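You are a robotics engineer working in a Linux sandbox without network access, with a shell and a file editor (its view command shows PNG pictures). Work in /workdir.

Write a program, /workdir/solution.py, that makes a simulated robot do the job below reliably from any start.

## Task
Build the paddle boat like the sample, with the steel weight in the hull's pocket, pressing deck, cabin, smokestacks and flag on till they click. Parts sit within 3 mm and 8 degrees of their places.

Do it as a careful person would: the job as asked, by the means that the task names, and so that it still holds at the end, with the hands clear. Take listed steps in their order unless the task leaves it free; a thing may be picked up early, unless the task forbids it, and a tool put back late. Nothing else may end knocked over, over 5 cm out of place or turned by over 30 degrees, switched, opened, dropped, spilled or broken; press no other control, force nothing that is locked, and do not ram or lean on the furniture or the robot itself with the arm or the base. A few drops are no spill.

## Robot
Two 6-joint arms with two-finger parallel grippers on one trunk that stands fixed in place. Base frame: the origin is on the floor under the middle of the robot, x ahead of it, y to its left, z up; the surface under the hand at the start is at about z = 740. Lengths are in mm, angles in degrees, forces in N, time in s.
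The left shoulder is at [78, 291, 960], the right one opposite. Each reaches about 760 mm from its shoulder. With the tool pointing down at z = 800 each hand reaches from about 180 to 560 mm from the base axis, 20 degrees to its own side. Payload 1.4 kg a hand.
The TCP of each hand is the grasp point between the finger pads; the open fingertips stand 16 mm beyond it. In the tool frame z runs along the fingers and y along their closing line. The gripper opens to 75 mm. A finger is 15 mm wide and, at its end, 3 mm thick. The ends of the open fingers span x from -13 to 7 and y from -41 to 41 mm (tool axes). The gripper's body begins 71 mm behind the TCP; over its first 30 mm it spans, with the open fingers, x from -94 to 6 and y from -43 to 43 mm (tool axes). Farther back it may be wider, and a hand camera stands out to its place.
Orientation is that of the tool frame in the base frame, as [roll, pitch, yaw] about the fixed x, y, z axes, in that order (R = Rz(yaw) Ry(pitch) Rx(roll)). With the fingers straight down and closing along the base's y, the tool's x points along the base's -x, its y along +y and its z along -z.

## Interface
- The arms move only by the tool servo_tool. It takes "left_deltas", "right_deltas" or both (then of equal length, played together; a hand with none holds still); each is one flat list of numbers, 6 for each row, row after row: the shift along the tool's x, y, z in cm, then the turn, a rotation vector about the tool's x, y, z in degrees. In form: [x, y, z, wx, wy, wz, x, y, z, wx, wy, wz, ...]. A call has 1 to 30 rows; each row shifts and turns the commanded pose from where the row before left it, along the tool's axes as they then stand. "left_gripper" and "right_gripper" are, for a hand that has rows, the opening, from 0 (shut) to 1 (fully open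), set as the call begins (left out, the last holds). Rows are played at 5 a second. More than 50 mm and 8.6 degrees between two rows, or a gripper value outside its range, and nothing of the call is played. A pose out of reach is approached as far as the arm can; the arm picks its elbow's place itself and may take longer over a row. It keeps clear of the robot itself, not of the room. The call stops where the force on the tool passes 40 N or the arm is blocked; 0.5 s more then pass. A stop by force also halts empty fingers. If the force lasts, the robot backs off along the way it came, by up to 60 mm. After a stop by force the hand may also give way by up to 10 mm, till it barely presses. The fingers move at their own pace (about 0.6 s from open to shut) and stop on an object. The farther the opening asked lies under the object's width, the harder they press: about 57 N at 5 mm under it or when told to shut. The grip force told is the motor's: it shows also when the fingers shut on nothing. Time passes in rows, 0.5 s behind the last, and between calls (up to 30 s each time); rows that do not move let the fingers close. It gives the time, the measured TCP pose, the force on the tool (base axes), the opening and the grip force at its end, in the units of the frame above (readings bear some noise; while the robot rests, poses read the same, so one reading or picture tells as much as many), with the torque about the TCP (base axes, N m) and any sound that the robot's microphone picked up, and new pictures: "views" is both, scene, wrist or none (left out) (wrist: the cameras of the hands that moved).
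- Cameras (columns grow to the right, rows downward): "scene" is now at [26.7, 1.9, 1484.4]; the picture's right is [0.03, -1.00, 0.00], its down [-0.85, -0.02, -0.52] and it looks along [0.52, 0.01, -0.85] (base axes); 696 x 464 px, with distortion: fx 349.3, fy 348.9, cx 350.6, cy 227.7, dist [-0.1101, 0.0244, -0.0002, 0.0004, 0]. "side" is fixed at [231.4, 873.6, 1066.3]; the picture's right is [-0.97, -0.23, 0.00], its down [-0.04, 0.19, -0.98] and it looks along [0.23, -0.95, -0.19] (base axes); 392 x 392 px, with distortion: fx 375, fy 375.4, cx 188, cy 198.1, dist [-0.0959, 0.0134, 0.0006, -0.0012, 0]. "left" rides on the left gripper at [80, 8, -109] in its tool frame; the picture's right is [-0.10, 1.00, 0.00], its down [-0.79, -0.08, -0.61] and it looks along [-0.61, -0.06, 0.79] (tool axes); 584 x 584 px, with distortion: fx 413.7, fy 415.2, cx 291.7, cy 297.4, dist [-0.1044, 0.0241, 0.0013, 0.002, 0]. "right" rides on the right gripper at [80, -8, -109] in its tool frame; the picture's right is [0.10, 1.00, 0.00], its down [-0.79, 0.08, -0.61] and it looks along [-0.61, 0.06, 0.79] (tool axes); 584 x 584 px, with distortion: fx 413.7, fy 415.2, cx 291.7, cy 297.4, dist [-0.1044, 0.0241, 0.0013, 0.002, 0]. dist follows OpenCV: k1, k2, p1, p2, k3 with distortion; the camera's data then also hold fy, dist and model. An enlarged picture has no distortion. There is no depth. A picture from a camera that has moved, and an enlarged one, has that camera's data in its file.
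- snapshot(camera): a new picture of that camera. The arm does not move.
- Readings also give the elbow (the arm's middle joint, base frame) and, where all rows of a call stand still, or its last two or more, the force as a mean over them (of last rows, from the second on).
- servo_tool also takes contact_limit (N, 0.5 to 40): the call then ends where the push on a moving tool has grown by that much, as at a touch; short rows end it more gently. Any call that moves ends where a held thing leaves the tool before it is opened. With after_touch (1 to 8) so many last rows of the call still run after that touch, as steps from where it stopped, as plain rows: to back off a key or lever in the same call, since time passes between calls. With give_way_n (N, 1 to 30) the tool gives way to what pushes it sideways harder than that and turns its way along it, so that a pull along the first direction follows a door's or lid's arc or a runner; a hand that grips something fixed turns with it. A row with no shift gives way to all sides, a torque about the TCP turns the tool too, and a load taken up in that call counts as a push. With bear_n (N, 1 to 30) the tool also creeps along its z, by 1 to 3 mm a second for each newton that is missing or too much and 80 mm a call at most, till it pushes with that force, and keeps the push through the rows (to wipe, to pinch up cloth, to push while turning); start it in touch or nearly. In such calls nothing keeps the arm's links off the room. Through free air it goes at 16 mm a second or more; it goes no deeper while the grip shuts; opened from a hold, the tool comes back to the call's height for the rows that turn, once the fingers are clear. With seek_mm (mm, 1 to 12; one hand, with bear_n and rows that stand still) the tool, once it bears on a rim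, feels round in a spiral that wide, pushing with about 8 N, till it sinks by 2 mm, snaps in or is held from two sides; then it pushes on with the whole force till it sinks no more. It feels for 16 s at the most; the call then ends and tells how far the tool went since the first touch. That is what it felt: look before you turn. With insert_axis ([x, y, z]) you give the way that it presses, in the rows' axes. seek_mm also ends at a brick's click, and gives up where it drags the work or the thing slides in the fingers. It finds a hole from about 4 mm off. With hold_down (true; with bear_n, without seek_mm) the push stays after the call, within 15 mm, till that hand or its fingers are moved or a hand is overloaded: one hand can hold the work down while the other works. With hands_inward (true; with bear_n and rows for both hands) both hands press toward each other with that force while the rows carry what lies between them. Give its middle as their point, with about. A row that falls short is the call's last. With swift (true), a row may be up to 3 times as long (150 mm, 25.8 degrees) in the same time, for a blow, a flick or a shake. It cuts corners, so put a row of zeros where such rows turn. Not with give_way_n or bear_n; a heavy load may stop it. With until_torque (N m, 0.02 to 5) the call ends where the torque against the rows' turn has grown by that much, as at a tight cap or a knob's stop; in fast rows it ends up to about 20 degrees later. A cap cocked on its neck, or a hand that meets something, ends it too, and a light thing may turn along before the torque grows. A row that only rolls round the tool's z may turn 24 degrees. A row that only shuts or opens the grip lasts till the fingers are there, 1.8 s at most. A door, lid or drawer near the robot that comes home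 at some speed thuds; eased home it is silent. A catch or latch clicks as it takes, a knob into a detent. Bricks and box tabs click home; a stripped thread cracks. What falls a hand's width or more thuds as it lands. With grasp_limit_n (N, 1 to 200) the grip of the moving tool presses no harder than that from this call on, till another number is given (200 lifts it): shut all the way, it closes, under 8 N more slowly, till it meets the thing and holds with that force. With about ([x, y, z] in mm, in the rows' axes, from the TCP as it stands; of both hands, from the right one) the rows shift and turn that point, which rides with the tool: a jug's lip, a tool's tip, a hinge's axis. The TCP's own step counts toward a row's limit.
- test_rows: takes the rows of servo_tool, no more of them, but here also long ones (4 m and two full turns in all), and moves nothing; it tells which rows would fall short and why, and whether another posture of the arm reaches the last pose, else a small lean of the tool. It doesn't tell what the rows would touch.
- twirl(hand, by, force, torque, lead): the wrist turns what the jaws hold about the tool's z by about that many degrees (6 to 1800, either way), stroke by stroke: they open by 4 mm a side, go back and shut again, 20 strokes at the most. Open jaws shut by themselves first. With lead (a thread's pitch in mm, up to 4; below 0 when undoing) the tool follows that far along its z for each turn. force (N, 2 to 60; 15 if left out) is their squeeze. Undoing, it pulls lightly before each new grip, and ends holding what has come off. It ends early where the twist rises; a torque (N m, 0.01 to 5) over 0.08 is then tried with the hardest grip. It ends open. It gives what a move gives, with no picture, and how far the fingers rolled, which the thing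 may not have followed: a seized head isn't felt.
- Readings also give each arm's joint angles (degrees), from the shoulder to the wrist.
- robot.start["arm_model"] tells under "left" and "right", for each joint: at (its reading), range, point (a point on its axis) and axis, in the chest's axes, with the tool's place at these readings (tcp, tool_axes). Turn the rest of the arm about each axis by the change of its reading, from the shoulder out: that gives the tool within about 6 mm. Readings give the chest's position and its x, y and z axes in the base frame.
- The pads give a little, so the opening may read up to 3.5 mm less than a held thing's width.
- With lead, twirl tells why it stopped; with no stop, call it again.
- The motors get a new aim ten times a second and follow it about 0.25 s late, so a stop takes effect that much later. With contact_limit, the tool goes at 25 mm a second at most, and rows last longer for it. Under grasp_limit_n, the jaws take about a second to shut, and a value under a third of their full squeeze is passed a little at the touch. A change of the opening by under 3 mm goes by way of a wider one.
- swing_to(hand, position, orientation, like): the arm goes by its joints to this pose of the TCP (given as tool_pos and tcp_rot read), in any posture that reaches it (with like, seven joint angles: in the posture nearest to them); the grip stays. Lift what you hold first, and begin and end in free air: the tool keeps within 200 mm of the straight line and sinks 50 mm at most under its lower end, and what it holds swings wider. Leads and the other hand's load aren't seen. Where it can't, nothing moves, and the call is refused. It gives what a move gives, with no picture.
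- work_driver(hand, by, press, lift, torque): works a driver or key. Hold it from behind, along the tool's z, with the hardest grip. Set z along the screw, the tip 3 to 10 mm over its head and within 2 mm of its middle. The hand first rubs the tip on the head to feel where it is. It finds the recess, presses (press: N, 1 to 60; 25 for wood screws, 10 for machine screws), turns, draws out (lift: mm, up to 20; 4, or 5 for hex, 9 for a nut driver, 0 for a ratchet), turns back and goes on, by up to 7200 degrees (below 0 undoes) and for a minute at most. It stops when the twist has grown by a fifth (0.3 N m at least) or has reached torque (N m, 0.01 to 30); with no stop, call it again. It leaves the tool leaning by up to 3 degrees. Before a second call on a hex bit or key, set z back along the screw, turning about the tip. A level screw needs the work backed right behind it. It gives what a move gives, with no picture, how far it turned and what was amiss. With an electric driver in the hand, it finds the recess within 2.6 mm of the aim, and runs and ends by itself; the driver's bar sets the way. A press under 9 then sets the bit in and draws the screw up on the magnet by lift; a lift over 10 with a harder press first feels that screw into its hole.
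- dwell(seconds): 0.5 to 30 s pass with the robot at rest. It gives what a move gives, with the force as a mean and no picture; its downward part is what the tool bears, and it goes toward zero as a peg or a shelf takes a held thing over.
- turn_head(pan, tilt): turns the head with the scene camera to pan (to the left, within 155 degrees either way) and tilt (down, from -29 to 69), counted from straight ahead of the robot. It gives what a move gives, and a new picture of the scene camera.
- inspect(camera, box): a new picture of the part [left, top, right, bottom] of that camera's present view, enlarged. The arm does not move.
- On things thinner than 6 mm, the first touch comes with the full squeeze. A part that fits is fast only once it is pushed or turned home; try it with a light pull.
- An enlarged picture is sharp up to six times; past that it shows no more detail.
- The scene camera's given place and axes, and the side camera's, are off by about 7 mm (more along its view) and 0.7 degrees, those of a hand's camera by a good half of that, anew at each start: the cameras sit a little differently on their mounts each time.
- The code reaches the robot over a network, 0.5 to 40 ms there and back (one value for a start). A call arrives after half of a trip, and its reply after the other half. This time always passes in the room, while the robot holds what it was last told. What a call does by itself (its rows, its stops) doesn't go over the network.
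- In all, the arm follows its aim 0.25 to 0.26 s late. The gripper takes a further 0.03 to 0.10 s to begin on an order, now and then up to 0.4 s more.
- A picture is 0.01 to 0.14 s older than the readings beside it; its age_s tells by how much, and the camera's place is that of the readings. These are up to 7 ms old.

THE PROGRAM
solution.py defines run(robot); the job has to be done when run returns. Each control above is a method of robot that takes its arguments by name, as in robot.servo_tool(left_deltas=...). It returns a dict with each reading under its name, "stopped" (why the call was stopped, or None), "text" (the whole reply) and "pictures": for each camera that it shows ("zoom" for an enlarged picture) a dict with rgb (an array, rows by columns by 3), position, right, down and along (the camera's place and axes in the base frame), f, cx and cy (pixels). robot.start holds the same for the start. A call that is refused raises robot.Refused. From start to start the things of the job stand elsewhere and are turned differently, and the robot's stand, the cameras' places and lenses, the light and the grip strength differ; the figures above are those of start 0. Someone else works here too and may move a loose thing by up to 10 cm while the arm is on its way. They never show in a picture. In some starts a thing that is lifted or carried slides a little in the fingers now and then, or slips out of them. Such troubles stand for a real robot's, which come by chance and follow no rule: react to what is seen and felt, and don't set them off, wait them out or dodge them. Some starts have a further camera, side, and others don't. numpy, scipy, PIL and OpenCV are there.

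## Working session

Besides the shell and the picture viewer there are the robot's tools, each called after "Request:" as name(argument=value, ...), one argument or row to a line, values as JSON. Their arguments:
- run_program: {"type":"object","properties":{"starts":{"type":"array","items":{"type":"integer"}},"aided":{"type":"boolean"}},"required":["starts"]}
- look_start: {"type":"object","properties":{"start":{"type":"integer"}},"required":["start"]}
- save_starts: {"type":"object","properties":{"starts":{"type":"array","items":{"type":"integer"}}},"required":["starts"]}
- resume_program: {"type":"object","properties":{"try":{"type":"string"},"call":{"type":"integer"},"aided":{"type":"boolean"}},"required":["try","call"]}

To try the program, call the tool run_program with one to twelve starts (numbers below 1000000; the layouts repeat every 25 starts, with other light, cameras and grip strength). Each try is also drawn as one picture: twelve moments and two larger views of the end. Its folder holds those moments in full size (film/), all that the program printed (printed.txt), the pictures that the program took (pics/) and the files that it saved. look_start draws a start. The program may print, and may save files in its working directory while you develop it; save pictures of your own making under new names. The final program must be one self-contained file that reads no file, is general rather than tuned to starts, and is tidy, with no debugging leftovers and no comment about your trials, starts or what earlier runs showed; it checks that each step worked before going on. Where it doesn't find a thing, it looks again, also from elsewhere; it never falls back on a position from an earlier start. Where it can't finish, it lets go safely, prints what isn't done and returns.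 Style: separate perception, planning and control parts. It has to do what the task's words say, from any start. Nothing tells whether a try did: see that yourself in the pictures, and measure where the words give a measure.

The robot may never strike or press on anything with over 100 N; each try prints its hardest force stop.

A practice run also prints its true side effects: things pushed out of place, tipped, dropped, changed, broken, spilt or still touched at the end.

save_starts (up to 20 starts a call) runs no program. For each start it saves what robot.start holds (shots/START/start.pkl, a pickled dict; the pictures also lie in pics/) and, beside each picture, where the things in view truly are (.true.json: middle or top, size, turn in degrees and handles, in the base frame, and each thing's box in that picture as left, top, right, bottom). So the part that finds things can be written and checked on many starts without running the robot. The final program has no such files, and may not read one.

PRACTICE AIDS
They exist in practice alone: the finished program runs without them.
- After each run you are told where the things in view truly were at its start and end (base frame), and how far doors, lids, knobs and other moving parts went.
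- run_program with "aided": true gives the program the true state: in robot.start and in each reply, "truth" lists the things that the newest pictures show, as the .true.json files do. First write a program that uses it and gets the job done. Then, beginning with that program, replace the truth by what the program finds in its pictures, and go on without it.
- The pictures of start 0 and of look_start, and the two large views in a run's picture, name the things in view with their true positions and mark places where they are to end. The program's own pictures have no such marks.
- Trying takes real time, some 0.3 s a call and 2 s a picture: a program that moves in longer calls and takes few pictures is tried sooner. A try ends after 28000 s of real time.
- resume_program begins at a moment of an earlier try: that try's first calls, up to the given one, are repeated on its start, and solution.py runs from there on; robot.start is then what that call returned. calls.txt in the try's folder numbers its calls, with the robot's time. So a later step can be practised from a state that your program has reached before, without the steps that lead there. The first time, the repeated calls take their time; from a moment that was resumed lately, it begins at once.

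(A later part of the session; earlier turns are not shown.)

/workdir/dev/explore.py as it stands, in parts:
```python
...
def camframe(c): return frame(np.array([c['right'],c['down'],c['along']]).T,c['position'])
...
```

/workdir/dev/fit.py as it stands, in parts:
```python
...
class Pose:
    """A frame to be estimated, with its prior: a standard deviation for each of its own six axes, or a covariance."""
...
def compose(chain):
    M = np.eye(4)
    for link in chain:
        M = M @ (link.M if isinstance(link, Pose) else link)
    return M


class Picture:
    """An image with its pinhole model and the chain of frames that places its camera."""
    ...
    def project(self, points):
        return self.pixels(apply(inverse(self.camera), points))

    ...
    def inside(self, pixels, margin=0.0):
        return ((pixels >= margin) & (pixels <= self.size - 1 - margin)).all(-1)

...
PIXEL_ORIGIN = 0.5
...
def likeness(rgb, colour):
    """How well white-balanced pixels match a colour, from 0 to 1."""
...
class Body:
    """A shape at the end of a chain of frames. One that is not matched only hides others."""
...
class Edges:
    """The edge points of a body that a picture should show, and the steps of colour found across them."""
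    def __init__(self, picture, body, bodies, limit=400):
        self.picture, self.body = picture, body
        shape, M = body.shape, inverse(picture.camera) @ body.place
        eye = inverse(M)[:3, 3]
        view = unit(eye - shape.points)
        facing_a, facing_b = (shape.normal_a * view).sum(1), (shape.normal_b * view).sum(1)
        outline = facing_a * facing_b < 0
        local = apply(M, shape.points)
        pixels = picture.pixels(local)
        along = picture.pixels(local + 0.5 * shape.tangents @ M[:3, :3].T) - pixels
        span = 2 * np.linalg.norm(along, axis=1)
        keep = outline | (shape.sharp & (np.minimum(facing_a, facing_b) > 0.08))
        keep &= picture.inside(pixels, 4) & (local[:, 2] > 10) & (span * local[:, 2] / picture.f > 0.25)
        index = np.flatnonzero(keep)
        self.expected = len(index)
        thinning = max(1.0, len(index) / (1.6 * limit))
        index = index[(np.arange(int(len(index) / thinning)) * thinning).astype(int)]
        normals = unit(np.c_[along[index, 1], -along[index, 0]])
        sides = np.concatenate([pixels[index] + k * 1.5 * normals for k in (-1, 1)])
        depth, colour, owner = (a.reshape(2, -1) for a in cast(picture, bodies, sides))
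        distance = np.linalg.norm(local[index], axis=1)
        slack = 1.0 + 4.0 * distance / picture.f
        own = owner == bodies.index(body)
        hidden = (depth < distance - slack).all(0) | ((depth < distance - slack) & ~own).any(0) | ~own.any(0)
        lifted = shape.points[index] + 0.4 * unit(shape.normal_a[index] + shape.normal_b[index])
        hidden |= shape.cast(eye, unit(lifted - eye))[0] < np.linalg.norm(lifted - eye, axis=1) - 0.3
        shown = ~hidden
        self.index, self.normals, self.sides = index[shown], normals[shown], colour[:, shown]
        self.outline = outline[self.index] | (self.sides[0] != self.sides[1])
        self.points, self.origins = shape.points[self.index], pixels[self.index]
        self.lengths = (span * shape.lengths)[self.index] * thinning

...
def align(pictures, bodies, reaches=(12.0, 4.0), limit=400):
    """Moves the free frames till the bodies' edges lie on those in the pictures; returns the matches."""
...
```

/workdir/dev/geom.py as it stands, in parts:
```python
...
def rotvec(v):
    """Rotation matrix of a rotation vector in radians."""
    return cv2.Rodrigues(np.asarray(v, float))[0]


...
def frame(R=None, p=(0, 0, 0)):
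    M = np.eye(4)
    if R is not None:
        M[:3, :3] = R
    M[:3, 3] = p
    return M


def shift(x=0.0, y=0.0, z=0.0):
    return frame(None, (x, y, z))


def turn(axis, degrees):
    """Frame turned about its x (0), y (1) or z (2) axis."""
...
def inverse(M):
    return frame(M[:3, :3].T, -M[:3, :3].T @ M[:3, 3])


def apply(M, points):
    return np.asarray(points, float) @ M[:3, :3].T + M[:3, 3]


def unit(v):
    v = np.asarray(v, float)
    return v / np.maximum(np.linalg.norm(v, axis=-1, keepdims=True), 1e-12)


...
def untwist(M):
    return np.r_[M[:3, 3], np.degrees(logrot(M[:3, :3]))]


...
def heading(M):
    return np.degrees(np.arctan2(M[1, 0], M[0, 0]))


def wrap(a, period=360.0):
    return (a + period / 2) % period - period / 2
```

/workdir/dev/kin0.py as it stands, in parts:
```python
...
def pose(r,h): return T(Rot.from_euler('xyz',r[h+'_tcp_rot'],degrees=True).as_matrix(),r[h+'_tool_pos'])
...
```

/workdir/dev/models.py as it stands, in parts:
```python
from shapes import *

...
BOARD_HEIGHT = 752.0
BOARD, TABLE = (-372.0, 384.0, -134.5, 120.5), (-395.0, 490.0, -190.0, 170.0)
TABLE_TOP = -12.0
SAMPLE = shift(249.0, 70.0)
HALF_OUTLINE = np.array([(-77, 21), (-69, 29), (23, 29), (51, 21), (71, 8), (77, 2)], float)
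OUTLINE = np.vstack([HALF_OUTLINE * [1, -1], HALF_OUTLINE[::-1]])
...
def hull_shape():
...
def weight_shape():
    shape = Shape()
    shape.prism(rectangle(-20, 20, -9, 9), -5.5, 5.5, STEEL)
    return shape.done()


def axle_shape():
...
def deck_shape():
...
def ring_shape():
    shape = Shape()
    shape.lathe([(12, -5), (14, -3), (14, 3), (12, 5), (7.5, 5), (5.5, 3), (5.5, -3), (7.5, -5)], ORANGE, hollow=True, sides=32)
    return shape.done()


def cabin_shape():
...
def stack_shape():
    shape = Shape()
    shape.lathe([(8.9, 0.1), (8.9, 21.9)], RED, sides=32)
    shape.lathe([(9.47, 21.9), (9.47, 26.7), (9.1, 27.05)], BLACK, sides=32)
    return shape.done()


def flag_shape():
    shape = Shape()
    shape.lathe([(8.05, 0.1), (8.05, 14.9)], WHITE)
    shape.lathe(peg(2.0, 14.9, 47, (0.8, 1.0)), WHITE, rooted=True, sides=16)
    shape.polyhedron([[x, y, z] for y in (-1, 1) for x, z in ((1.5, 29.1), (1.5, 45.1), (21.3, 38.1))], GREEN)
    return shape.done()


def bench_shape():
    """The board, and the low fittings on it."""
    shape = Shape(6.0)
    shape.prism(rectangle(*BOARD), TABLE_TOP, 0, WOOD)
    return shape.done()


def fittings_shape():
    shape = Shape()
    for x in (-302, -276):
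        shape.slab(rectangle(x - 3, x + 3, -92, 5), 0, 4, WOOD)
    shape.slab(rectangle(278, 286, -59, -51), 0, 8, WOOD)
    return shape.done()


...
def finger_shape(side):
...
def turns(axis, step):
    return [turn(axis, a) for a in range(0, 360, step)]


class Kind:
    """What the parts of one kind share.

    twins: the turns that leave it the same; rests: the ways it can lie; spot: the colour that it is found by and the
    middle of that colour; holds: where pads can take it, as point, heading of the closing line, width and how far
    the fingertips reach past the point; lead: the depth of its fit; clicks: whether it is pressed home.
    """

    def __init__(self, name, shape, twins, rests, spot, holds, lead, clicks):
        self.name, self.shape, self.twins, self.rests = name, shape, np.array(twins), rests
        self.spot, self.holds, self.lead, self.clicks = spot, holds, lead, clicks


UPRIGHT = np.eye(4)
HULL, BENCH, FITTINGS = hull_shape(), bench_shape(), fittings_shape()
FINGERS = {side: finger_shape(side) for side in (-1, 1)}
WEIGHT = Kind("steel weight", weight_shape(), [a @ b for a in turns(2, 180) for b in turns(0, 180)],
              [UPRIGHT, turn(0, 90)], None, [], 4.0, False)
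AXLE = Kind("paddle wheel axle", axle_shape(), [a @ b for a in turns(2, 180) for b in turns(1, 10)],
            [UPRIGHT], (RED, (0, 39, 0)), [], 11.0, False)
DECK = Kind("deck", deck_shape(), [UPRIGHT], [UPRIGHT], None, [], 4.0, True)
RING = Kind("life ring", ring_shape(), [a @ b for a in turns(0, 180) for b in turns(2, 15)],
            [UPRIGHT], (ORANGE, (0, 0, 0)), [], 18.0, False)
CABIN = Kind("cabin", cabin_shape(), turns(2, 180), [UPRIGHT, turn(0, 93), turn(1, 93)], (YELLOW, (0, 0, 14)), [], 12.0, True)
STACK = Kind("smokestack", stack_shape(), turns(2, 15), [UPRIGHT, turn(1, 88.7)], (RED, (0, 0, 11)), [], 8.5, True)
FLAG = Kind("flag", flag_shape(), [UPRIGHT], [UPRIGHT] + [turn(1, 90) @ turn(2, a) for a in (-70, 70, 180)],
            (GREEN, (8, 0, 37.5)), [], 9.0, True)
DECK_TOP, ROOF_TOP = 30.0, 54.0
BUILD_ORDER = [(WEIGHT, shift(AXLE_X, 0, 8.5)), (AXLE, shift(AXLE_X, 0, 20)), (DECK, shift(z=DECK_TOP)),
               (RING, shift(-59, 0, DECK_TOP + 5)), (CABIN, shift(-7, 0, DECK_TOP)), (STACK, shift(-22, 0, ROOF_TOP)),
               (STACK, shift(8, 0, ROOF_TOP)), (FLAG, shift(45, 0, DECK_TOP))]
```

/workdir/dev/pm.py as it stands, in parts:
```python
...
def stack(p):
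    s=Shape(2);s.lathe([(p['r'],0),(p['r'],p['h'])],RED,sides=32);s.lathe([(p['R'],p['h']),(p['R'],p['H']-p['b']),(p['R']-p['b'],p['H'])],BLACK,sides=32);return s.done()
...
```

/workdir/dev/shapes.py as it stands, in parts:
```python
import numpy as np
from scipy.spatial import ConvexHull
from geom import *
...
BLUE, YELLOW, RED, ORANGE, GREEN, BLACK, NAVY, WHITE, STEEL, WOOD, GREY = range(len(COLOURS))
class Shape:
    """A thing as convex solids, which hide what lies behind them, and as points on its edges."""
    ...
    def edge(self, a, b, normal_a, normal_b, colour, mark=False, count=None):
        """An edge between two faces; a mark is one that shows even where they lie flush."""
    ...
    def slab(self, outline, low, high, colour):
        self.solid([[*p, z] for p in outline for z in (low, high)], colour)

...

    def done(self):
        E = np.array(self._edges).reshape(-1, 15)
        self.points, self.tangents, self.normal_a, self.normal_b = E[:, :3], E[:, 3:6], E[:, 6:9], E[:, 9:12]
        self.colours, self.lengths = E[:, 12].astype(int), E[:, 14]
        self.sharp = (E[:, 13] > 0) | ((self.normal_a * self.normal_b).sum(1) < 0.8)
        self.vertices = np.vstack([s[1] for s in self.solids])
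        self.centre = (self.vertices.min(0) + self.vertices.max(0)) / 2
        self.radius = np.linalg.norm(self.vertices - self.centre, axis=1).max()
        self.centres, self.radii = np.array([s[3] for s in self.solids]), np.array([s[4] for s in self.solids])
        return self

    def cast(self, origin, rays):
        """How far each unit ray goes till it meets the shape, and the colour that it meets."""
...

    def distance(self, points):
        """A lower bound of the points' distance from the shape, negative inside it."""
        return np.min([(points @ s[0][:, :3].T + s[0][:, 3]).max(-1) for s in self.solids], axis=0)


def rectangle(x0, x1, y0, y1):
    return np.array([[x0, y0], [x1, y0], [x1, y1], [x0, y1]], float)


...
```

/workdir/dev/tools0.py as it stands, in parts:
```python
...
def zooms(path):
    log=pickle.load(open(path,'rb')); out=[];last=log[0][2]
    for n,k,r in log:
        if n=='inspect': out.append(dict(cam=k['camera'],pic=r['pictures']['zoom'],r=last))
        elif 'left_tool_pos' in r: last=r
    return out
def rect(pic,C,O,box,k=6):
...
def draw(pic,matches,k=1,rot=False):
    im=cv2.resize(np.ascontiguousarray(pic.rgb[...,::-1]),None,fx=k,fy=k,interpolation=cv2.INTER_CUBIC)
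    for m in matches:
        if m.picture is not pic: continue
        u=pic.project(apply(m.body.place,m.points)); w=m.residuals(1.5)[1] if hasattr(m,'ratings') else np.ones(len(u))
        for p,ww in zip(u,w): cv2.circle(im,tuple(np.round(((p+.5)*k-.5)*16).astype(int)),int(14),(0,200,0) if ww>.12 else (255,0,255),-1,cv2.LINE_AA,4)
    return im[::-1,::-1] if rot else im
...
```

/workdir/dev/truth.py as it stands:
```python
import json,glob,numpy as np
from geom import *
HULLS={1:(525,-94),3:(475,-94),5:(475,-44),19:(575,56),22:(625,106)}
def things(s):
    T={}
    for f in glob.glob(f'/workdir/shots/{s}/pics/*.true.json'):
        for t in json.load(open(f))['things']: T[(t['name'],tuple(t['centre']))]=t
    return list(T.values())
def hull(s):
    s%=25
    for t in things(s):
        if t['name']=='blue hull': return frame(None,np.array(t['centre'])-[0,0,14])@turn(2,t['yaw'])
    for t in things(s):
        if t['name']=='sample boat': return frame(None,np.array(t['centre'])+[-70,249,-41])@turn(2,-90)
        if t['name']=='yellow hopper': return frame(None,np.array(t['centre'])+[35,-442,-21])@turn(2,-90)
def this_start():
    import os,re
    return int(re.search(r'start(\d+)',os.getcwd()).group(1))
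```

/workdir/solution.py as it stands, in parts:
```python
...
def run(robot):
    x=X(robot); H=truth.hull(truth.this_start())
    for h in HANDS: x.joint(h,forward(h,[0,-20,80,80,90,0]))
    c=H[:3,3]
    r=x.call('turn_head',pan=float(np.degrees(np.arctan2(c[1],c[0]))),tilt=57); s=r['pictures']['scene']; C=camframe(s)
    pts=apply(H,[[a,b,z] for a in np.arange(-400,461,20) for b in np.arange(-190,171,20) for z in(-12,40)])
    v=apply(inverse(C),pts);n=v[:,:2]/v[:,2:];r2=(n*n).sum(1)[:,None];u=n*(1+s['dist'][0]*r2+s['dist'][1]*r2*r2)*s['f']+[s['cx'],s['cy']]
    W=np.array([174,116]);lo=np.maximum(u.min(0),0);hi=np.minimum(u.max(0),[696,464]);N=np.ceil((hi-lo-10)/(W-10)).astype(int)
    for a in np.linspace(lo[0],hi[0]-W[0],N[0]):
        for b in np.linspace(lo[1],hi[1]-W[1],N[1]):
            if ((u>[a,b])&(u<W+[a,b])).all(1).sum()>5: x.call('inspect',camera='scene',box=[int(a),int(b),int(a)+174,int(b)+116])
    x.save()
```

```bash
cd /workdir && cat > dev/see.py <<'E'
from fit import *
from models import *


def whiteness(rgb):
    """The colour cast of a picture, from its pale pixels."""
    pixels = rgb[::4, ::4].reshape(-1, 3).astype(float)
    top, low = pixels.max(1), pixels.min(1)
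    saturation = (top - low) / (top + low + 1)
    lit = (low > 70) & (top < 250)
    if lit.sum() < 50:
        return np.ones(3)
    pale = pixels[lit & (saturation <= max(0.14, np.percentile(saturation[lit], 15)))]
    return np.median(pale / pale.mean(1, keepdims=True), axis=0)


def mosaic(tiles):
    """Joins enlarged pictures from one viewpoint into one picture's data."""
    pictures = [Picture(tile) for tile in tiles]
    along = unit(sum(p.reported[:3, 2] for p in pictures))
    right = unit(np.cross(pictures[0].reported[:3, 1], along))
    axes = np.array([right, np.cross(along, right), along]).T
    f = float(np.median([p.f for p in pictures]))
    warps = [np.diag([f, f, 1.0]) @ axes.T @ p.reported[:3, :3]
             @ np.linalg.inv([[p.f, 0, p.centre[0]], [0, p.f, p.centre[1]], [0, 0, 1]]) for p in pictures]
    corners = np.vstack([cv2.perspectiveTransform(rectangle(0, p.size[0], 0, p.size[1])[None], warp)[0]
                         for p, warp in zip(pictures, warps)])
    low = corners.min(0)
    size = tuple(int(n) for n in corners.max(0) - low)
    total = np.zeros((size[1], size[0], 4), np.float32)
    for p, warp in zip(pictures, warps):
        fade = np.outer(*[np.clip(np.minimum(np.arange(n), np.arange(n)[::-1]) / 25.0, 0.001, 1) for n in p.size[::-1]])
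        layer = np.dstack([p.rgb * fade[..., None], fade]).astype(np.float32)
        total += cv2.warpPerspective(layer, np.array([[1, 0, -low[0]], [0, 1, -low[1]], [0, 0, 1]]) @ warp, size)
    return dict(rgb=(total[..., :3] / np.maximum(total[..., 3:], 1e-6)).astype(np.uint8), f=f,
                cx=PIXEL_ORIGIN - low[0], cy=PIXEL_ORIGIN - low[1], position=tiles[0]["position"],
                right=axes[:, 0], down=axes[:, 1], along=along)
E
cat > t8.py <<'E'
exec(open('/workdir/dev/tools0.py').read())
from see import *
import truth,glob
ims=[]
for s in (27,38,40,44,47,43):
    Z=zooms(f'runs/008_start{s}/log.pkl');d=mosaic([z['pic'] for z in Z]);print(s,d['rgb'].shape,d['f'],[round(z['pic']['f']) for z in Z],Z[0]['pic']['cx'],Z[0]['pic']['along'],whiteness(d['rgb']))
    ims.append(rect(d,shift(-5)@camframe(d),truth.hull(s),(-440,500,-220,220),k=.9) if 0 else d['rgb'][...,::-1])
out=[cv2.resize(i,(900,500),interpolation=cv2.INTER_AREA) for i in ims]
cv2.imwrite('v/a.png',np.vstack([np.hstack(out[i:i+2]) for i in (0,2,4)]))
E
python t8.py
```

```text
27 (852, 1658, 3) 1416.4 [1413, 1388, 1456, 1435, 1420, 1395] 839.0 [ 0.46 -0.29 -0.84] [1.07 1.02 0.91]
38 (809, 1742, 3) 1586.5 [1574, 1580, 1621, 1626, 1584, 1590] 888.4 [ 0.45 -0.31 -0.84] [1.07 1.03 0.89]
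40 (768, 1647, 3) 1504.0500000000002 [1496, 1502, 1536, 1542, 1502, 1506] 838.7 [ 0.45 -0.31 -0.84] [1.02 1.04 0.94]
44 (691, 1741, 3) 1566.4 [1563, 1569, 1598, 1604, 1549, 1557] 815.6 [ 0.54  0.05 -0.84] [1.05 1.03 0.92]
47 (630, 1635, 3) 1518.9 [1515, 1523, 1544, 1554, 1506, 1515] 764.9 [ 0.54  0.05 -0.84] [1.07 1.04 0.89]
43 (638, 1802, 3) 1510.85 [1513, 1508, 1553, 1547, 1496, 1487] 838.9 [ 0.54  0.01 -0.84] [1.02 1.05 0.93]
```

View /workdir/v/a.png

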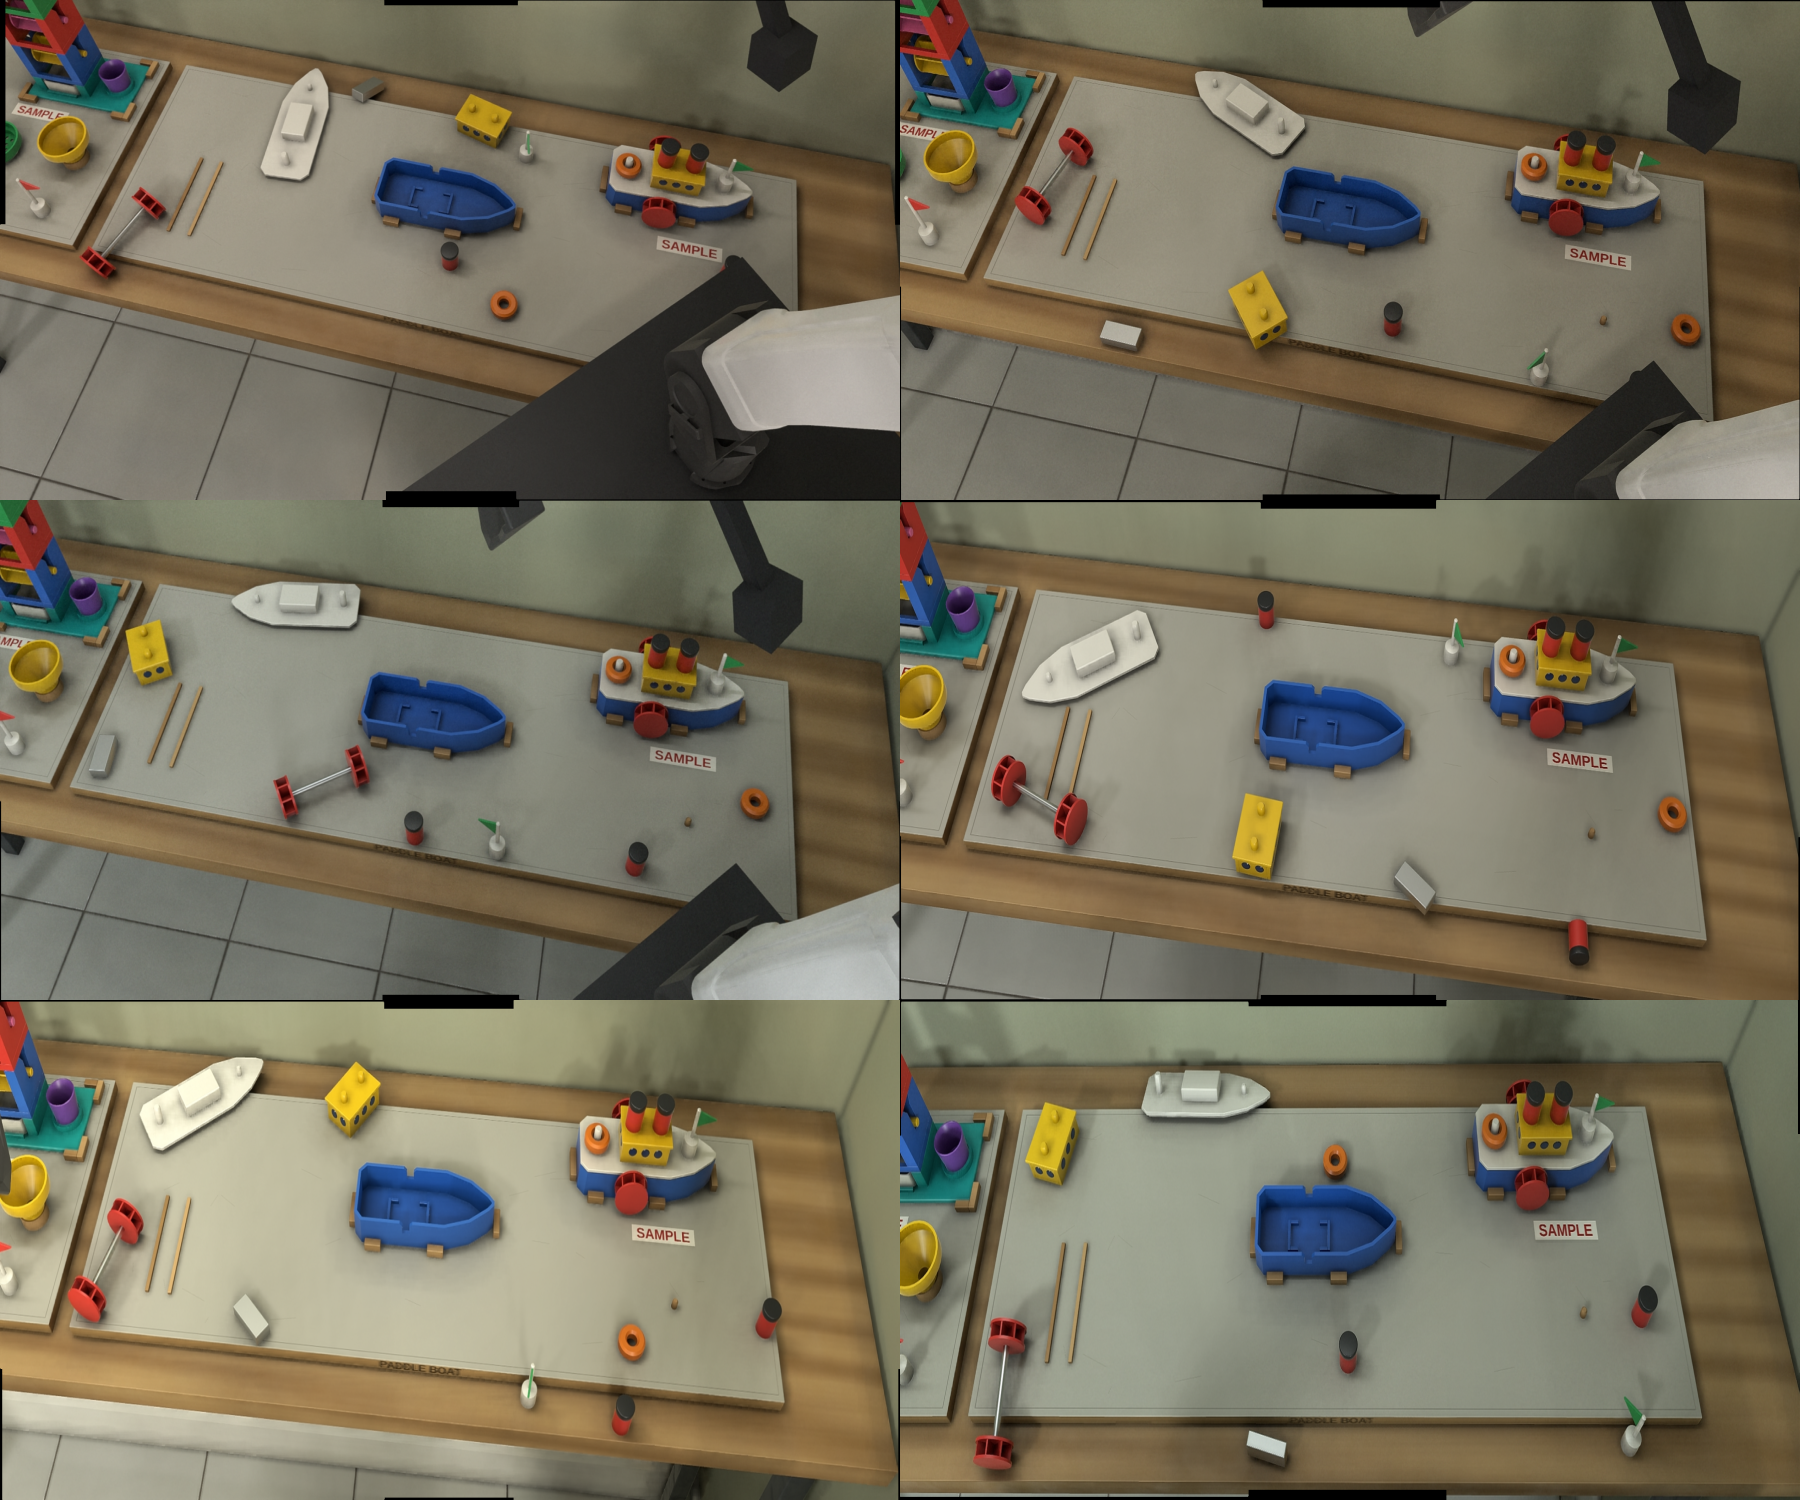

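```bash
cd /workdir && python - <<'E'
s=open('dev/shapes.py').read()
s=s.replace('''    def done(self):
''','''    def add(self, other, place):
        for _, corners, colour, _, _ in other.solids:
            self.solid(apply(place, corners), colour)
        edges = np.array(other._edges).reshape(-1, 15)
        edges[:, :12] = (edges[:, :12].reshape(-1, 3) @ place[:3, :3].T).reshape(-1, 12)
        edges[:, :3] += place[:3, 3]
        self._edges += list(edges)

    def done(self):
''')
s=s.replace('''    def distance(self, points):
        """A lower bound of the points' distance from the shape, negative inside it."""
        return np.min([(points @ s[0][:, :3].T + s[0][:, 3]).max(-1) for s in self.solids], axis=0)
''','''    @cached_property
    def skin(self):
        """Points all over the surface, about 2 mm apart."""
        points = []
        for solid in self.solids:
            for triangle in solid[1][ConvexHull(solid[1]).simplices]:
                sides = np.linalg.norm(np.roll(triangle, 1, 0) - np.roll(triangle, 2, 0), axis=1)
                tip, a, b = np.roll(triangle, -sides.argmin(), 0)
                u, v = np.meshgrid(*[np.linspace(0, 1, int(n / 1.8) + 2) for n in (sides.max(), sides.min())])
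                points.append((tip + u[..., None] * (a - tip + v[..., None] * (b - a))).reshape(-1, 3))
        return thinned(np.vstack([self.vertices] + points), 2.0)


def thinned(points, spacing):
    cells = np.floor(points / spacing).astype(np.int64) @ [1, 4096, 4096 ** 2]
    return points[np.unique(cells, return_index=True)[1]]


def merged(pieces):
    """One shape out of (shape, place) pairs."""
    whole = Shape()
    for shape, place in pieces:
        whole.add(shape, place)
    return whole.done()
''')
s=s.replace("import numpy as np\nfrom scipy","from functools import cached_property\nimport numpy as np\nfrom scipy")
s=s.replace('''        self.centre = (self.vertices.min(0) + self.vertices.max(0)) / 2
''','''        self.low, self.high = self.vertices.min(0), self.vertices.max(0)
        self.centre = (self.low + self.high) / 2
''')
open('dev/shapes.py','w').write(s)
s=open('dev/models.py').read()
s=s.replace('''    """The board, and the low fittings on it."""
''','')
s=s.replace('''    shape.slab(rectangle(278, 286, -59, -51), 0, 8, WOOD)
''','''    shape.slab(rectangle(278, 286, -59, -51), 0, 8, WOOD)
    shape.slab(rectangle(*LABEL), 0, 0.2, WHITE)
''').replace("TABLE_TOP = -12.0\n","TABLE_TOP = -12.0\nLABEL = (246.0, 316.0, 2.0, 28.0)\n")
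s+='''SAMPLE_BOAT = merged([(HULL, SAMPLE)] + [(kind.shape, SAMPLE @ seat) for kind, seat in BUILD_ORDER[1:]])
EMPTY_HULL = Kind("hull", HULL, [UPRIGHT], [UPRIGHT], (BLUE, (-5, 0, 14)), [], 0.0, False)
'''
open('dev/models.py','w').write(s)
E
cat > dev/scene.py <<'E'
from fit import *
from models import *


def within(box, points, margin=0.0):
    x, y = points[..., 0], points[..., 1]
    return (x > box[0] - margin) & (x < box[1] + margin) & (y > box[2] - margin) & (y < box[3] + margin)


def ground(points, margin=0.0):
    """Height of the board or the table under each point."""
    return np.where(within(BOARD, points, margin), 0.0, TABLE_TOP)


class Part:
    def __init__(self, kind, pose, score=1.0):
        self.kind, self.pose, self.score = kind, pose, score

    @property
    def middle(self):
        return apply(self.pose, self.kind.shape.centre)

    def body(self):
        return Body(self.kind.shape, [self.pose], matched=False)


class Scene:
    """What is known of the bench: the robot's base in the hull's frame, the loose parts and the boat so far."""

    def __init__(self, base):
        self.base, self.loose, self.built = base, [], []
        self.boat = HULL

    def set_built(self, parts):
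        self.built = list(parts)
        self.boat = merged([(HULL, UPRIGHT)] + [(part.kind.shape, part.pose) for part in self.built])

    def bodies(self, without=None, matched=False):
        """All that can show in a picture; the two boats can serve to place the camera."""
        return ([Body(self.boat, [UPRIGHT], matched), Body(SAMPLE_BOAT, [UPRIGHT], matched), Body(FITTINGS, [UPRIGHT], False)]
                + [part.body() for part in self.loose if part is not without])


def resting(shape, M, level=None):
    """The poses in which a shape with this turn and middle can lie: flat, or leaning over the board's edge."""
    middle = apply(M, shape.centre)
    if level is not None:
        return [shift(z=level - apply(M, shape.vertices)[:, 2].min()) @ M]
    skin = apply(M, shape.skin[::1 + len(shape.skin) // 1500]) - middle
    low = skin[skin[:, 2] < skin[:, 2].min() + 2.5]
    on_board = within(BOARD, low + middle)
    beyond = np.array([BOARD[0] - middle[0], middle[0] - BOARD[1], BOARD[2] - middle[1], middle[1] - BOARD[3]])
    poses = resting(shape, M, 0.0) if beyond.max() < 6 else []
    if within(BOARD, low + middle, -6.0).sum() == 0:
        poses += resting(shape, M, TABLE_TOP)
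    if on_board.any() and not on_board.all() and beyond.max() > -12:
        axis = np.array([(0, -1, 0), (0, 1, 0), (1, 0, 0), (-1, 0, 0)][beyond.argmax()])
        for angle in np.arange(4, 46, 2):
            R = rotvec(np.radians(angle) * axis)
            points = skin @ R.T + middle
            floor = ground(points)
            rise = floor - points[:, 2]
            if floor[rise.argmax()] < 0:
                poses.append(frame(R, middle + [0, 0, rise.max()]) @ shift(*-middle) @ M)
                break
    return poses or resting(shape, M, TABLE_TOP)
E
cat >> dev/see.py <<'E'


def outlines(picture, bodies, grow=0):
    """The pixels that the bodies cover."""
    mask = np.zeros(picture.size[::-1], np.uint8)
    for body in bodies:
        M = inverse(picture.camera) @ body.place
        for solid in body.shape.solids:
            local = apply(M, solid[1])
            if local[:, 2].min() > 10:
                cv2.fillConvexPoly(mask, cv2.convexHull(picture.pixels(local).round().astype(np.int32)), 1)
    return cv2.dilate(mask, np.ones((2 * grow + 1,) * 2, np.uint8)) > 0


def on_level(picture, pixels, height):
    """Where the rays of these pixels meet a level plane."""
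    camera = picture.camera
    rays = picture.rays(pixels) @ camera[:3, :3].T
    return camera[:3, 3] + rays * ((height - camera[2, 3]) / np.minimum(rays[..., 2:], -1e-3))


def scale_at(picture, point):
    """Pixels per millimetre at a point."""
    return picture.f / np.linalg.norm(point - picture.camera[:3, 3])


class Finder:
    """Finds parts in one picture whose camera is placed. With a level given, they lie on that plane."""

    def __init__(self, picture, known, level=None):
        self.picture, self.known, self.level = picture, list(known), level
        self.masks = {}

    def mask(self, colour):
        if colour not in self.masks:
            self.masks[colour] = likeness(self.picture.image, colour) > 0.5
        return self.masks[colour]

    def overlap(self, kind, poses):
        """For each pose, how well the part's colour in the picture fills the place where it would show."""
        picture, colour = self.picture, kind.spot[0]
        corners = picture.project(np.vstack([apply(M, kind.shape.vertices) for M in poses]))
        low, high = corners.min(0), corners.max(0)
        low, high = np.maximum(low - 0.08 * (high - low), 0), np.minimum(high + 0.08 * (high - low), picture.size - 1)
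        if (high - low).min() < 3:
            return np.zeros(len(poses))
        stride = max(1, int(np.sqrt((high - low).prod() / 2500)))
        pixels = np.stack(np.meshgrid(*[np.arange(int(a), int(b), stride) for a, b in zip(low, high)]), -1).reshape(-1, 2)
        behind, other, _ = cast(picture, self.known, pixels)
        seen = self.mask(colour)[pixels[:, 1], pixels[:, 0]]
        shares = []
        for M in poses:
            depth, met, _ = cast(picture, [Body(kind.shape, [M])], pixels)
            due = (met == colour) & (depth < behind)
            counted = (other != colour) | due
            shares.append((due & seen).sum() / (((due | seen) & counted).sum() + 1.0))
        return np.array(shares)

    def placed(self, kind, turned, point, pixel):
        """The resting poses of a turned part that put one of its points behind a pixel."""
        height = apply(turned, point)[2] - apply(turned, kind.shape.vertices)[:, 2].min()

        def behind_pixel(M, z):
            return shift(*(on_level(self.picture, pixel, z) - apply(M, point))) @ M

        start = behind_pixel(turned, height + (self.level or 0.0) - 3.0 * (self.level is None))
        return [behind_pixel(M, apply(M, point)[2]) for M in resting(kind.shape, start, self.level)]

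    def colour_guesses(self, kind):
        colour, point = kind.spot
        picture = self.picture
        free = self.mask(colour) & ~outlines(picture, [b for b in self.known if any(s[2] == colour for s in b.shape.solids)], 3)
        free = cv2.morphologyEx(free.astype(np.uint8), cv2.MORPH_CLOSE, np.ones((5, 5), np.uint8))
        _, _, stats, centres = cv2.connectedComponentsWithStats(free)
        guesses = []
        for area, centre in sorted(zip(stats[1:, 4], centres[1:]), key=lambda blob: -blob[0])[:10]:
            where = on_level(picture, centre, point[2] + (self.level or 0.0))
            size = area / scale_at(picture, where) ** 2
            if not kind.areas[0] < size < kind.areas[1] or (self.level is None and not within(TABLE, where, 10.0)):
                continue
            poses, odds = [], []
            for rest in kind.rests:
                for yaw in kind.headings(rest):
                    found = self.placed(kind, turn(2, yaw) @ rest, point, centre)
                    poses, odds = poses + found, odds + [0.05 * (rest is UPRIGHT)] * len(found)
            rating = self.overlap(kind, poses)
            guesses += [poses[k] for k in np.argsort(-rating - odds)[:kind.tries] if rating[k] > 0.2]
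        return guesses

    def edge_guesses(self, kind, cell=1.25):
        """Slides the outline of the part's top face over the edges in a view from straight above."""
        picture = self.picture
        area = on_level(picture, rectangle(0, picture.size[0], 0, picture.size[1]), 0.0)[:, :2]
        low = np.maximum(area.min(0), [TABLE[0], TABLE[2]]) - 15
        high = np.minimum(area.max(0), [TABLE[1], TABLE[3]]) + 15
        if (high - low).min() < 30:
            return []
        x, y = np.meshgrid(*[np.arange(a, b, cell) for a, b in zip(low, high)])
        points = np.stack([x, y, np.full_like(x, 6.0)], -1)
        pixels = picture.project(points)
        blur = max(0.3, 0.4 * cell * scale_at(picture, points.mean((0, 1))))
        maps = pixels.astype(np.float32)
        top = cv2.remap(cv2.GaussianBlur(picture.image, (0, 0), blur), maps[..., 0], maps[..., 1], cv2.INTER_LINEAR)
        free = cv2.remap((~outlines(picture, self.known, 2)).astype(np.float32), maps[..., 0], maps[..., 1], cv2.INTER_NEAREST)
        free *= picture.inside(pixels, 4) * (top.max(2) > 25)
        gx, gy = (cv2.Sobel(np.log(top.mean(2) + 20), cv2.CV_32F, *order) / 8 for order in ((1, 0), (0, 1)))
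        steep = np.hypot(gx, gy)
        strength, facing = free * steep ** 2 / (steep ** 2 + 0.025 ** 2), np.arctan2(gy, gx)
        fields = [cv2.GaussianBlur(cv2.dilate(strength * np.cos(facing - k * np.pi / 12) ** 8, np.ones((2, 2), np.uint8)),
                                   (0, 0), 0.8) for k in range(12)]
        pale = likeness(top, WHITE) * free
        pad = int(kind.shape.radius / cell) + 2
        fields, pale = [np.pad(f, pad) for f in fields], np.pad(pale, pad)

        def mean_at(layers, offsets):
            steps = np.round(offsets / cell).astype(int) + pad
            return sum(f[j:j + x.shape[0], i:i + x.shape[1]] for f, (i, j) in zip(layers, steps)) / len(steps)

        guesses = []
        for rest, face, point in kind.faces:
            rim = Shape(np.ptp(face[:, 0]) / 12)
            rim.rim(face, 0, WHITE)
            rim.slab(face, 0, 1, WHITE)
            rim.done()
            best, best_yaw = np.zeros_like(x), np.zeros_like(x)
            for yaw in range(0, 360 // kind.folds, 4 + 2 * kind.folds - 2):
                R = turn(2, yaw)[:2, :2]
                normals = rim.normal_b[:, :2] @ R.T
                bins = np.round(np.arctan2(normals[:, 1], normals[:, 0]) * 12 / np.pi).astype(int) % 12
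                offsets = rim.points[:, :2] @ R.T
                rating = mean_at([fields[k] for k in bins], offsets) * mean_at([pale] * 8, 0.6 * offsets[::len(offsets) // 8][:8]) ** 2
                best_yaw[rating > best] = yaw
                best = np.maximum(best, rating)
            peaks = np.argwhere((best == cv2.dilate(best, np.ones((5, 5), np.uint8))) & (best > max(0.2, 0.65 * best.max())))
            for j, i in sorted(peaks, key=lambda peak: -best[tuple(peak)])[:kind.tries]:
                for flip in range(0, 360, 180 * kind.folds):
                    guesses += self.placed(kind, turn(2, best_yaw[j, i] + flip) @ rest, point, pixels[j, i])
        return guesses

    def fit(self, kind, guess, slack=4.0):
        """Refines a guess on the picture's edges and rates it from 0 to 1."""
        middle = apply(guess, kind.shape.centre)
        flat = any(abs(guess[2, :3] @ twin[:3, :3] @ rest[2, :3]) > 0.9995 for rest in kind.rests for twin in kind.twins[:1])
        spread = [slack, slack, 0.8, 1.0, 1.0, 10.0] if flat else [slack, slack, 3.0, 7.0, 7.0, 10.0]
        body = Body(kind.shape, [Pose(shift(*middle), spread), shift(*-middle) @ guess])
        scale = scale_at(self.picture, middle)
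        reaches = np.geomspace(max(4.0, 1.5 * slack * scale), max(3.0, 0.8 * scale), 3)
        near = [b for b in self.known if b.shape.radius + 150 > np.linalg.norm(apply(b.place, b.shape.centre) - middle)]
        matches = align([self.picture], [body] + near, reaches, limit=250)
        if not matches:
            return Part(kind, guess, 0.0)
        score = matches[0].support(max(1.5, 0.4 * scale)) * min(1.0, 1.6 * len(matches[0].index) / matches[0].wanted)
        if kind.spot:
            score = 0.5 * (score + self.overlap(kind, [body.place])[0])
        strain = untwist(inverse(body.chain[0].prior) @ body.chain[0].M)[2:5] / spread[2:5]
        return Part(kind, body.place, score - 0.004 * max(0.0, strain @ strain - 4.0) - 0.02 * (not flat))

    def find(self, kind, count=1):
        """The best sightings of a kind, apart from each other."""
        guesses = self.colour_guesses(kind) if kind.spot else self.edge_guesses(kind)
        found = []
        for part in sorted((self.fit(kind, guess) for guess in guesses), key=lambda part: -part.score):
            if part.score > SURE and len(found) < count and all(np.linalg.norm(part.middle - p.middle) > 17 for p in found):
                found.append(part)
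        self.known += [part.body() for part in found]
        return found


SURE = 0.55
E
sed -i 's/^from fit import \*\nfrom models import \*//' dev/see.py; sed -i '1,2c from scene import *' dev/see.py
python - <<'E'
s=open('/workdir/dev/fit.py').read()
s=s.replace("        self.expected = len(index)\n","")
s=s.replace("        normals = unit(np.c_[along[index, 1], -along[index, 0]])\n","        normals = unit(np.c_[along[index, 1], -along[index, 0]])\n")
s=s.replace('''        hidden = (depth < distance - slack).all(0) | ((depth < distance - slack) & ~own).any(0) | ~own.any(0)
''','''        covered = ((depth < distance - slack) & ~own).any(0)
        self.exposed = (1.0 - covered.mean()) * len(np.flatnonzero(keep)) / max(wanted, 1) if len(index) else 0.0
        hidden = (depth < distance - slack).all(0) | covered | ~own.any(0)
''')
s=s.replace('''        keep &= picture.inside(pixels, 4) & (local[:, 2] > 10) & (span * local[:, 2] / picture.f > 0.25)
''','''        keep &= (local[:, 2] > 10) & (span * local[:, 2] / picture.f > 0.25)
        wanted = keep.sum()
        keep &= picture.inside(pixels, 4)
''')
s=s.replace("len(np.flatnonzero(keep))","keep.sum()")
s=s.replace('''        self.picture, self.body = picture, body
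        shape, M = body.shape, inverse(picture.camera) @ body.place
''','''        self.picture, self.body = picture, body
        shape, M = body.shape, inverse(picture.camera) @ body.place
''')
open('/workdir/dev/fit.py','w').write(s)
s=open('/workdir/dev/see.py').read()
s=s.replace("min(1.0, 1.6 * len(matches[0].index) / matches[0].wanted)","min(1.0, 1.8 * matches[0].exposed)")
s=s.replace("any(abs(guess[2, :3] @ twin[:3, :3] @ rest[2, :3]) > 0.9995 for rest in kind.rests for twin in kind.twins[:1])","kind.lean(guess) < 2.5")
s=s.replace("range(0, 360 // kind.folds, 4 + 2 * kind.folds - 2)","range(0, 360 // kind.folds, 2 + 2 * kind.folds)")
open('/workdir/dev/see.py','w').write(s)
s=open('/workdir/dev/models.py').read()
a=s.index('class Kind:');b=s.index('DECK_TOP, ROOF_TOP')
s=s[:a]+'''UPRIGHT = np.eye(4)


@dataclass(eq=False)
class Kind:
    """What the parts of one kind share."""
    name: str
    shape: Shape
    twins: np.ndarray               # the turns that leave it the same
    rests: tuple = (UPRIGHT,)       # the ways in which it can lie
    folds: int = 1                  # how often its outline repeats in a full turn when upright; 0 if it is round
    spot: tuple = ()                # the colour that it is found by, and the middle of that colour
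    areas: tuple = ()               # the least and the most of that colour that shows, in square millimetres
    faces: tuple = ()               # for pale parts: rest, outline and middle of the face that is then on top
    tries: int = 3                  # how many guesses at a sighting are worth refining
    holds: tuple = ()               # for the pads: point, heading of the closing line, width, fingertips' reach past it
    lead: float = 0.0               # the depth of its fit
    clicks: bool = False

    def headings(self, rest):
        folds = self.folds if rest is UPRIGHT else 1
        return range(0, 360 // folds, 15) if folds else [0]

    def lean(self, M):
        """The angle between a pose and the nearest way to lie flat."""
        ups = np.array([rest[2, :3] for rest in self.rests]) @ self.twins[:, :3, :3]
        return np.degrees(np.arccos(min(1.0, (ups @ M[2, :3]).max())))


def both(first, second):
    return np.array([a @ b for a in first for b in second])


HULL, BENCH, FITTINGS = hull_shape(), bench_shape(), fittings_shape()
FINGERS = {side: finger_shape(side) for side in (-1, 1)}
WEIGHT = Kind("steel weight", weight_shape(), both(turns(2, 180), turns(0, 180)), (UPRIGHT, turn(0, 90)), 2, tries=4,
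              faces=((UPRIGHT, rectangle(-20, 20, -9, 9), (0, 0, 5.5)), (turn(0, 90), rectangle(-20, 20, -5.5, 5.5), (0, 9, 0))),
              lead=4.0)
AXLE = Kind("paddle wheel axle", axle_shape(), both(turns(2, 180), turns(1, 10)), spot=(RED, (0, 39, 0)),
            areas=(250, 1500), tries=2, lead=11.0)
DECK = Kind("deck", deck_shape(), UPRIGHT[None], faces=((UPRIGHT, OUTLINE, (0, 0, 0)),), lead=4.0, clicks=True)
RING = Kind("life ring", ring_shape(), both(turns(0, 180), turns(2, 15)), folds=0, spot=(ORANGE, (0, 0, 0)),
            areas=(150, 1100), lead=18.0)
CABIN = Kind("cabin", cabin_shape(), np.array(turns(2, 180)), (UPRIGHT, turn(0, 85), turn(1, 85)), 2,
             spot=(YELLOW, (0, 0, 14)), areas=(500, 4000), lead=12.0, clicks=True)
STACK = Kind("smokestack", stack_shape(), np.array(turns(2, 15)), (UPRIGHT, turn(1, 88.7)), 0, spot=(RED, (0, 0, 10)),
             areas=(25, 600), lead=8.5, clicks=True)
FLAG = Kind("flag", flag_shape(), UPRIGHT[None], (UPRIGHT,) + tuple(turn(1, 90) @ turn(2, a) for a in (-70, 70, 180)),
            spot=(GREEN, (8, 0, 37.5)), areas=(8, 260), tries=8, lead=9.0, clicks=True)
'''+s[b:]
s=s.replace('''Kind("hull", HULL, [UPRIGHT], [UPRIGHT], (BLUE, (-5, 0, 14)), [], 0.0, False)''','''Kind("hull", HULL, UPRIGHT[None], spot=(BLUE, (-5, 0, 14)), areas=(3000, 13000))''')
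s=s.replace("from shapes import *","from dataclasses import dataclass\nfrom shapes import *")
open('/workdir/dev/models.py','w').write(s)
E
cat >> dev/see.py <<'E'


def place_head(data, hull_guess):
    """Fits the head camera to the boats and the board. Returns its picture and the robot's base in the hull's frame."""
    picture = Picture(data, white=whiteness(data["rgb"]))
    hull = Pose(np.eye(4), [20.0, 20.0, 2.0, 0.2, 0.2, 5.0])
    picture.chain = [hull, inverse(hull_guess), Pose(picture.reported, [7.0, 7.0, 10.0, 0.7, 0.7, 0.7])]
    bodies = [Body(shape, [UPRIGHT]) for shape in (HULL, SAMPLE_BOAT, BENCH)]
    scale = scale_at(picture, np.zeros(3))
    align([picture], bodies[:1], [12 * scale, 5 * scale, 2 * scale])
    support = align([picture], bodies, [8 * scale, 4 * scale, 2 * scale])[0].support(2.0)
    base, picture.chain = compose(picture.chain[:2]), [picture.camera]
    return picture, base, support
E
cat > t8.py <<'E'
exec(open('/workdir/dev/tools0.py').read())
from see import *
import truth,glob,time,re
TR={}
for l in open('all_truth.txt'):
    if l.startswith('=='): L=int(l.split()[1]);TR[L]=[]
    else:
        m=re.match(r'\s*(.*?) (\[.*?\]) (\[.*?\]) (\S+) (\S+)',l);TR[L].append((m[1],np.array(eval(m[2])),float(m[4]),float(m[5])))
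ims=[]
for f in sys.argv[1:]:
    s=int(f.split('start')[1]);t0=time.time()
    log=pickle.load(open(f+'/log.pkl','rb'));snap=[r for n,k,r in log if n=='turn_head'][0]['pictures']['scene']
    p=Picture(snap,white=whiteness(snap['rgb']));H=Finder(p,[],BOARD_HEIGHT).find(EMPTY_HULL)
    Z=zooms(f+'/log.pkl');d=mosaic([z['pic'] for z in Z]);T=truth.hull(s)
    pic,base,sup=place_head(d,H[0].pose);print(s,'hull %.2f %.2f'%(H[0].score,sup),untwist(base@T),'%.1fs'%(time.time()-t0))
    sc=Scene(base);F=Finder(pic,sc.bodies());out=[]
    for kind,n in((CABIN,1),(AXLE,1),(STACK,2),(RING,1),(FLAG,1),(DECK,1),(WEIGHT,1)):
        t0=time.time();fs=F.find(kind,n);sc.loose+=fs
        for part in fs:
            c=apply(T,part.middle);t=min([t for t in TR[s%25] if kind.name in t[0]],key=lambda t:np.linalg.norm(t[1]-c))
            out.append('%s %.2f e%s y%.0f t%.0f/%.0f %.1fs'%(kind.name[-5:],part.score,(c-t[1]).round(0).astype(int),wrap(heading(T@part.pose)-t[2],360/kind.folds if kind.folds else 1),np.degrees(np.arccos(part.pose[2,2])),t[3],time.time()-t0))
        if len(fs)<n: out.append('MISS '+kind.name)
    print('   ',' | '.join(out))
    B=sc.bodies()+[Body(BENCH,[UPRIGHT])];im=draw(pic,[Edges(pic,b,B) for b in B if len(b.shape.points)]);im[outlines(pic,B[2:3])]//=2;ims.append(im)
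cv2.imwrite('v/a.png',ims[-1])
E
python t8.py runs/008_start*
```

```text
26 hull 0.91 0.39 [  5.92 -19.95  -0.5    0.32  -0.03   0.31] 1.2s
    cabin 0.81 e[2 4 0] y1 t1/0 0.4s |  axle 0.73 e[0 1 0] y-179 t0/170 0.2s | MISS smokestack |  ring 0.87 e[-2  1  0] y0 t0/0 0.1s | MISS flag | deck 0.96 e[-1  2  0] y1 t2/0 0.8s | eight 0.98 e[-5 -1 -1] y0 t30/21 0.6s
27 hull 0.91 0.20 [ -3.11 -30.74  -0.29   0.1    0.07   0.22] 1.3s
    cabin 0.80 e[3 2 0] y-0 t0/0 0.3s |  axle 0.80 e[-5  4  2] y179 t11/13 0.2s | MISS smokestack |  ring 0.82 e[-2  4  0] y-0 t0/0 0.1s | flag 0.79 e[2 2 1] y-2 t0/0 0.3s | deck 0.96 e[3 4 0] y-0 t2/0 0.7s | eight 0.71 e[-460 -159    8] y-21 t90/21 0.6s
28 hull 0.92 0.40 [ -3.67 -19.31  -0.63   0.31   0.07   1.14] 1.1s
    cabin 0.77 e[-6 -1  0] y1 t0/0 0.3s |  axle 0.90 e[-4  1  0] y-180 t2/0 0.2s | MISS smokestack |  ring 0.84 e[-3  1  0] y-0 t0/0 0.1s | flag 0.84 e[-4  0  0] y0 t1/0 0.3s | deck 0.91 e[-2  1  3] y-0 t18/22 0.8s | eight 0.68 e[-5 -1  0] y-1 t0/0 0.6s
38 hull 0.91 0.20 [ -8.57 -21.6   -0.84   0.35   0.01   0.84] 1.4s
    cabin 0.86 e[-2  5  0] y-0 t0/0 0.6s |  axle 0.92 e[1 7 0] y180 t1/0 0.2s | MISS smokestack |  ring 0.87 e[-2  3  0] y0 t0/0 0.1s | flag 0.83 e[-4  4  0] y3 t0/0 0.3s | deck 0.95 e[5 4 0] y1 t2/0 0.8s | eight 0.70 e[-376 -357    4] y46 t90/0 0.6s
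40 hull 0.92 0.16 [  4.72 -16.12  -0.65   0.32   0.08  -0.1 ] 1.3s
    cabin 0.91 e[1 6 0] y1 t1/0 0.3s |  axle 0.80 e[-4  6  0] y-180 t1/0 0.2s | MISS smokestack |  ring 0.86 e[-2  3  0] y-0 t0/0 0.1s | flag 0.86 e[-4  5  0] y1 t1/0 0.3s | deck 0.93 e[4 3 0] y0 t2/0 0.8s | eight 0.61 e[-4  5  1] y1 t0/0 0.7s
41 hull 0.90 0.14 [ -5.96 -23.49  -0.72   0.26   0.02   0.64] 1.1s
    cabin 0.80 e[-6  3  0] y0 t1/0 0.5s |  axle 0.75 e[-7  3  0] y-179 t0/0 0.2s | MISS smokestack |  ring 0.85 e[-5  2  0] y0 t0/0 0.0s | flag 0.81 e[-4  2  0] y-1 t0/0 0.2s | deck 0.95 e[0 4 0] y0 t2/0 0.6s | MISS steel weight
43 hull 0.93 0.19 [ -6.06 -13.28  -0.67   0.39   0.04  -0.51] 0.8s
    cabin 0.87 e[-2  3  0] y-0 t1/0 0.4s |  axle 0.83 e[-4  2 -3] y-1 t11/9 0.2s | MISS smokestack |  ring 0.77 e[-1  2  0] y0 t0/0 0.1s | flag 0.96 e[-6  3  0] y2 t1/0 0.5s | deck 0.91 e[-1  3  1] y-0 t16/19 0.9s | MISS steel weight
44 hull 0.92 0.16 [-13.38  -4.93  -0.94   0.47   0.08   0.62] 1.0s
    cabin 0.89 e[-6  2  0] y1 t1/0 0.2s |  axle 0.93 e[-6  3  0] y-0 t1/0 0.4s | stack 0.89 e[-5  1  0] y-0 t89/87 0.4s | MISS smokestack |  ring 0.88 e[-3  0  0] y-0 t0/0 0.1s | flag 0.84 e[0 1 0] y-0 t0/0 0.4s | deck 0.96 e[-2  5  0] y-0 t2/0 0.7s | eight 0.65 e[-7  1  0] y-0 t0/0 0.5s
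47 hull 0.93 0.12 [ -6.78 -31.96  -0.49   0.49  -0.02  -0.72] 0.9s
    cabin 0.86 e[0 3 0] y1 t1/0 0.3s |  axle 0.91 e[-7  1  0] y180 t1/0 0.3s | MISS smokestack |  ring 0.89 e[-6  2  0] y-0 t0/0 0.0s | flag 0.80 e[-7  3  1] y-0 t0/0 0.3s | deck 0.88 e[0 4 0] y0 t2/0 0.7s | eight 0.68 e[-8  1  0] y-2 t0/0 0.7s
```

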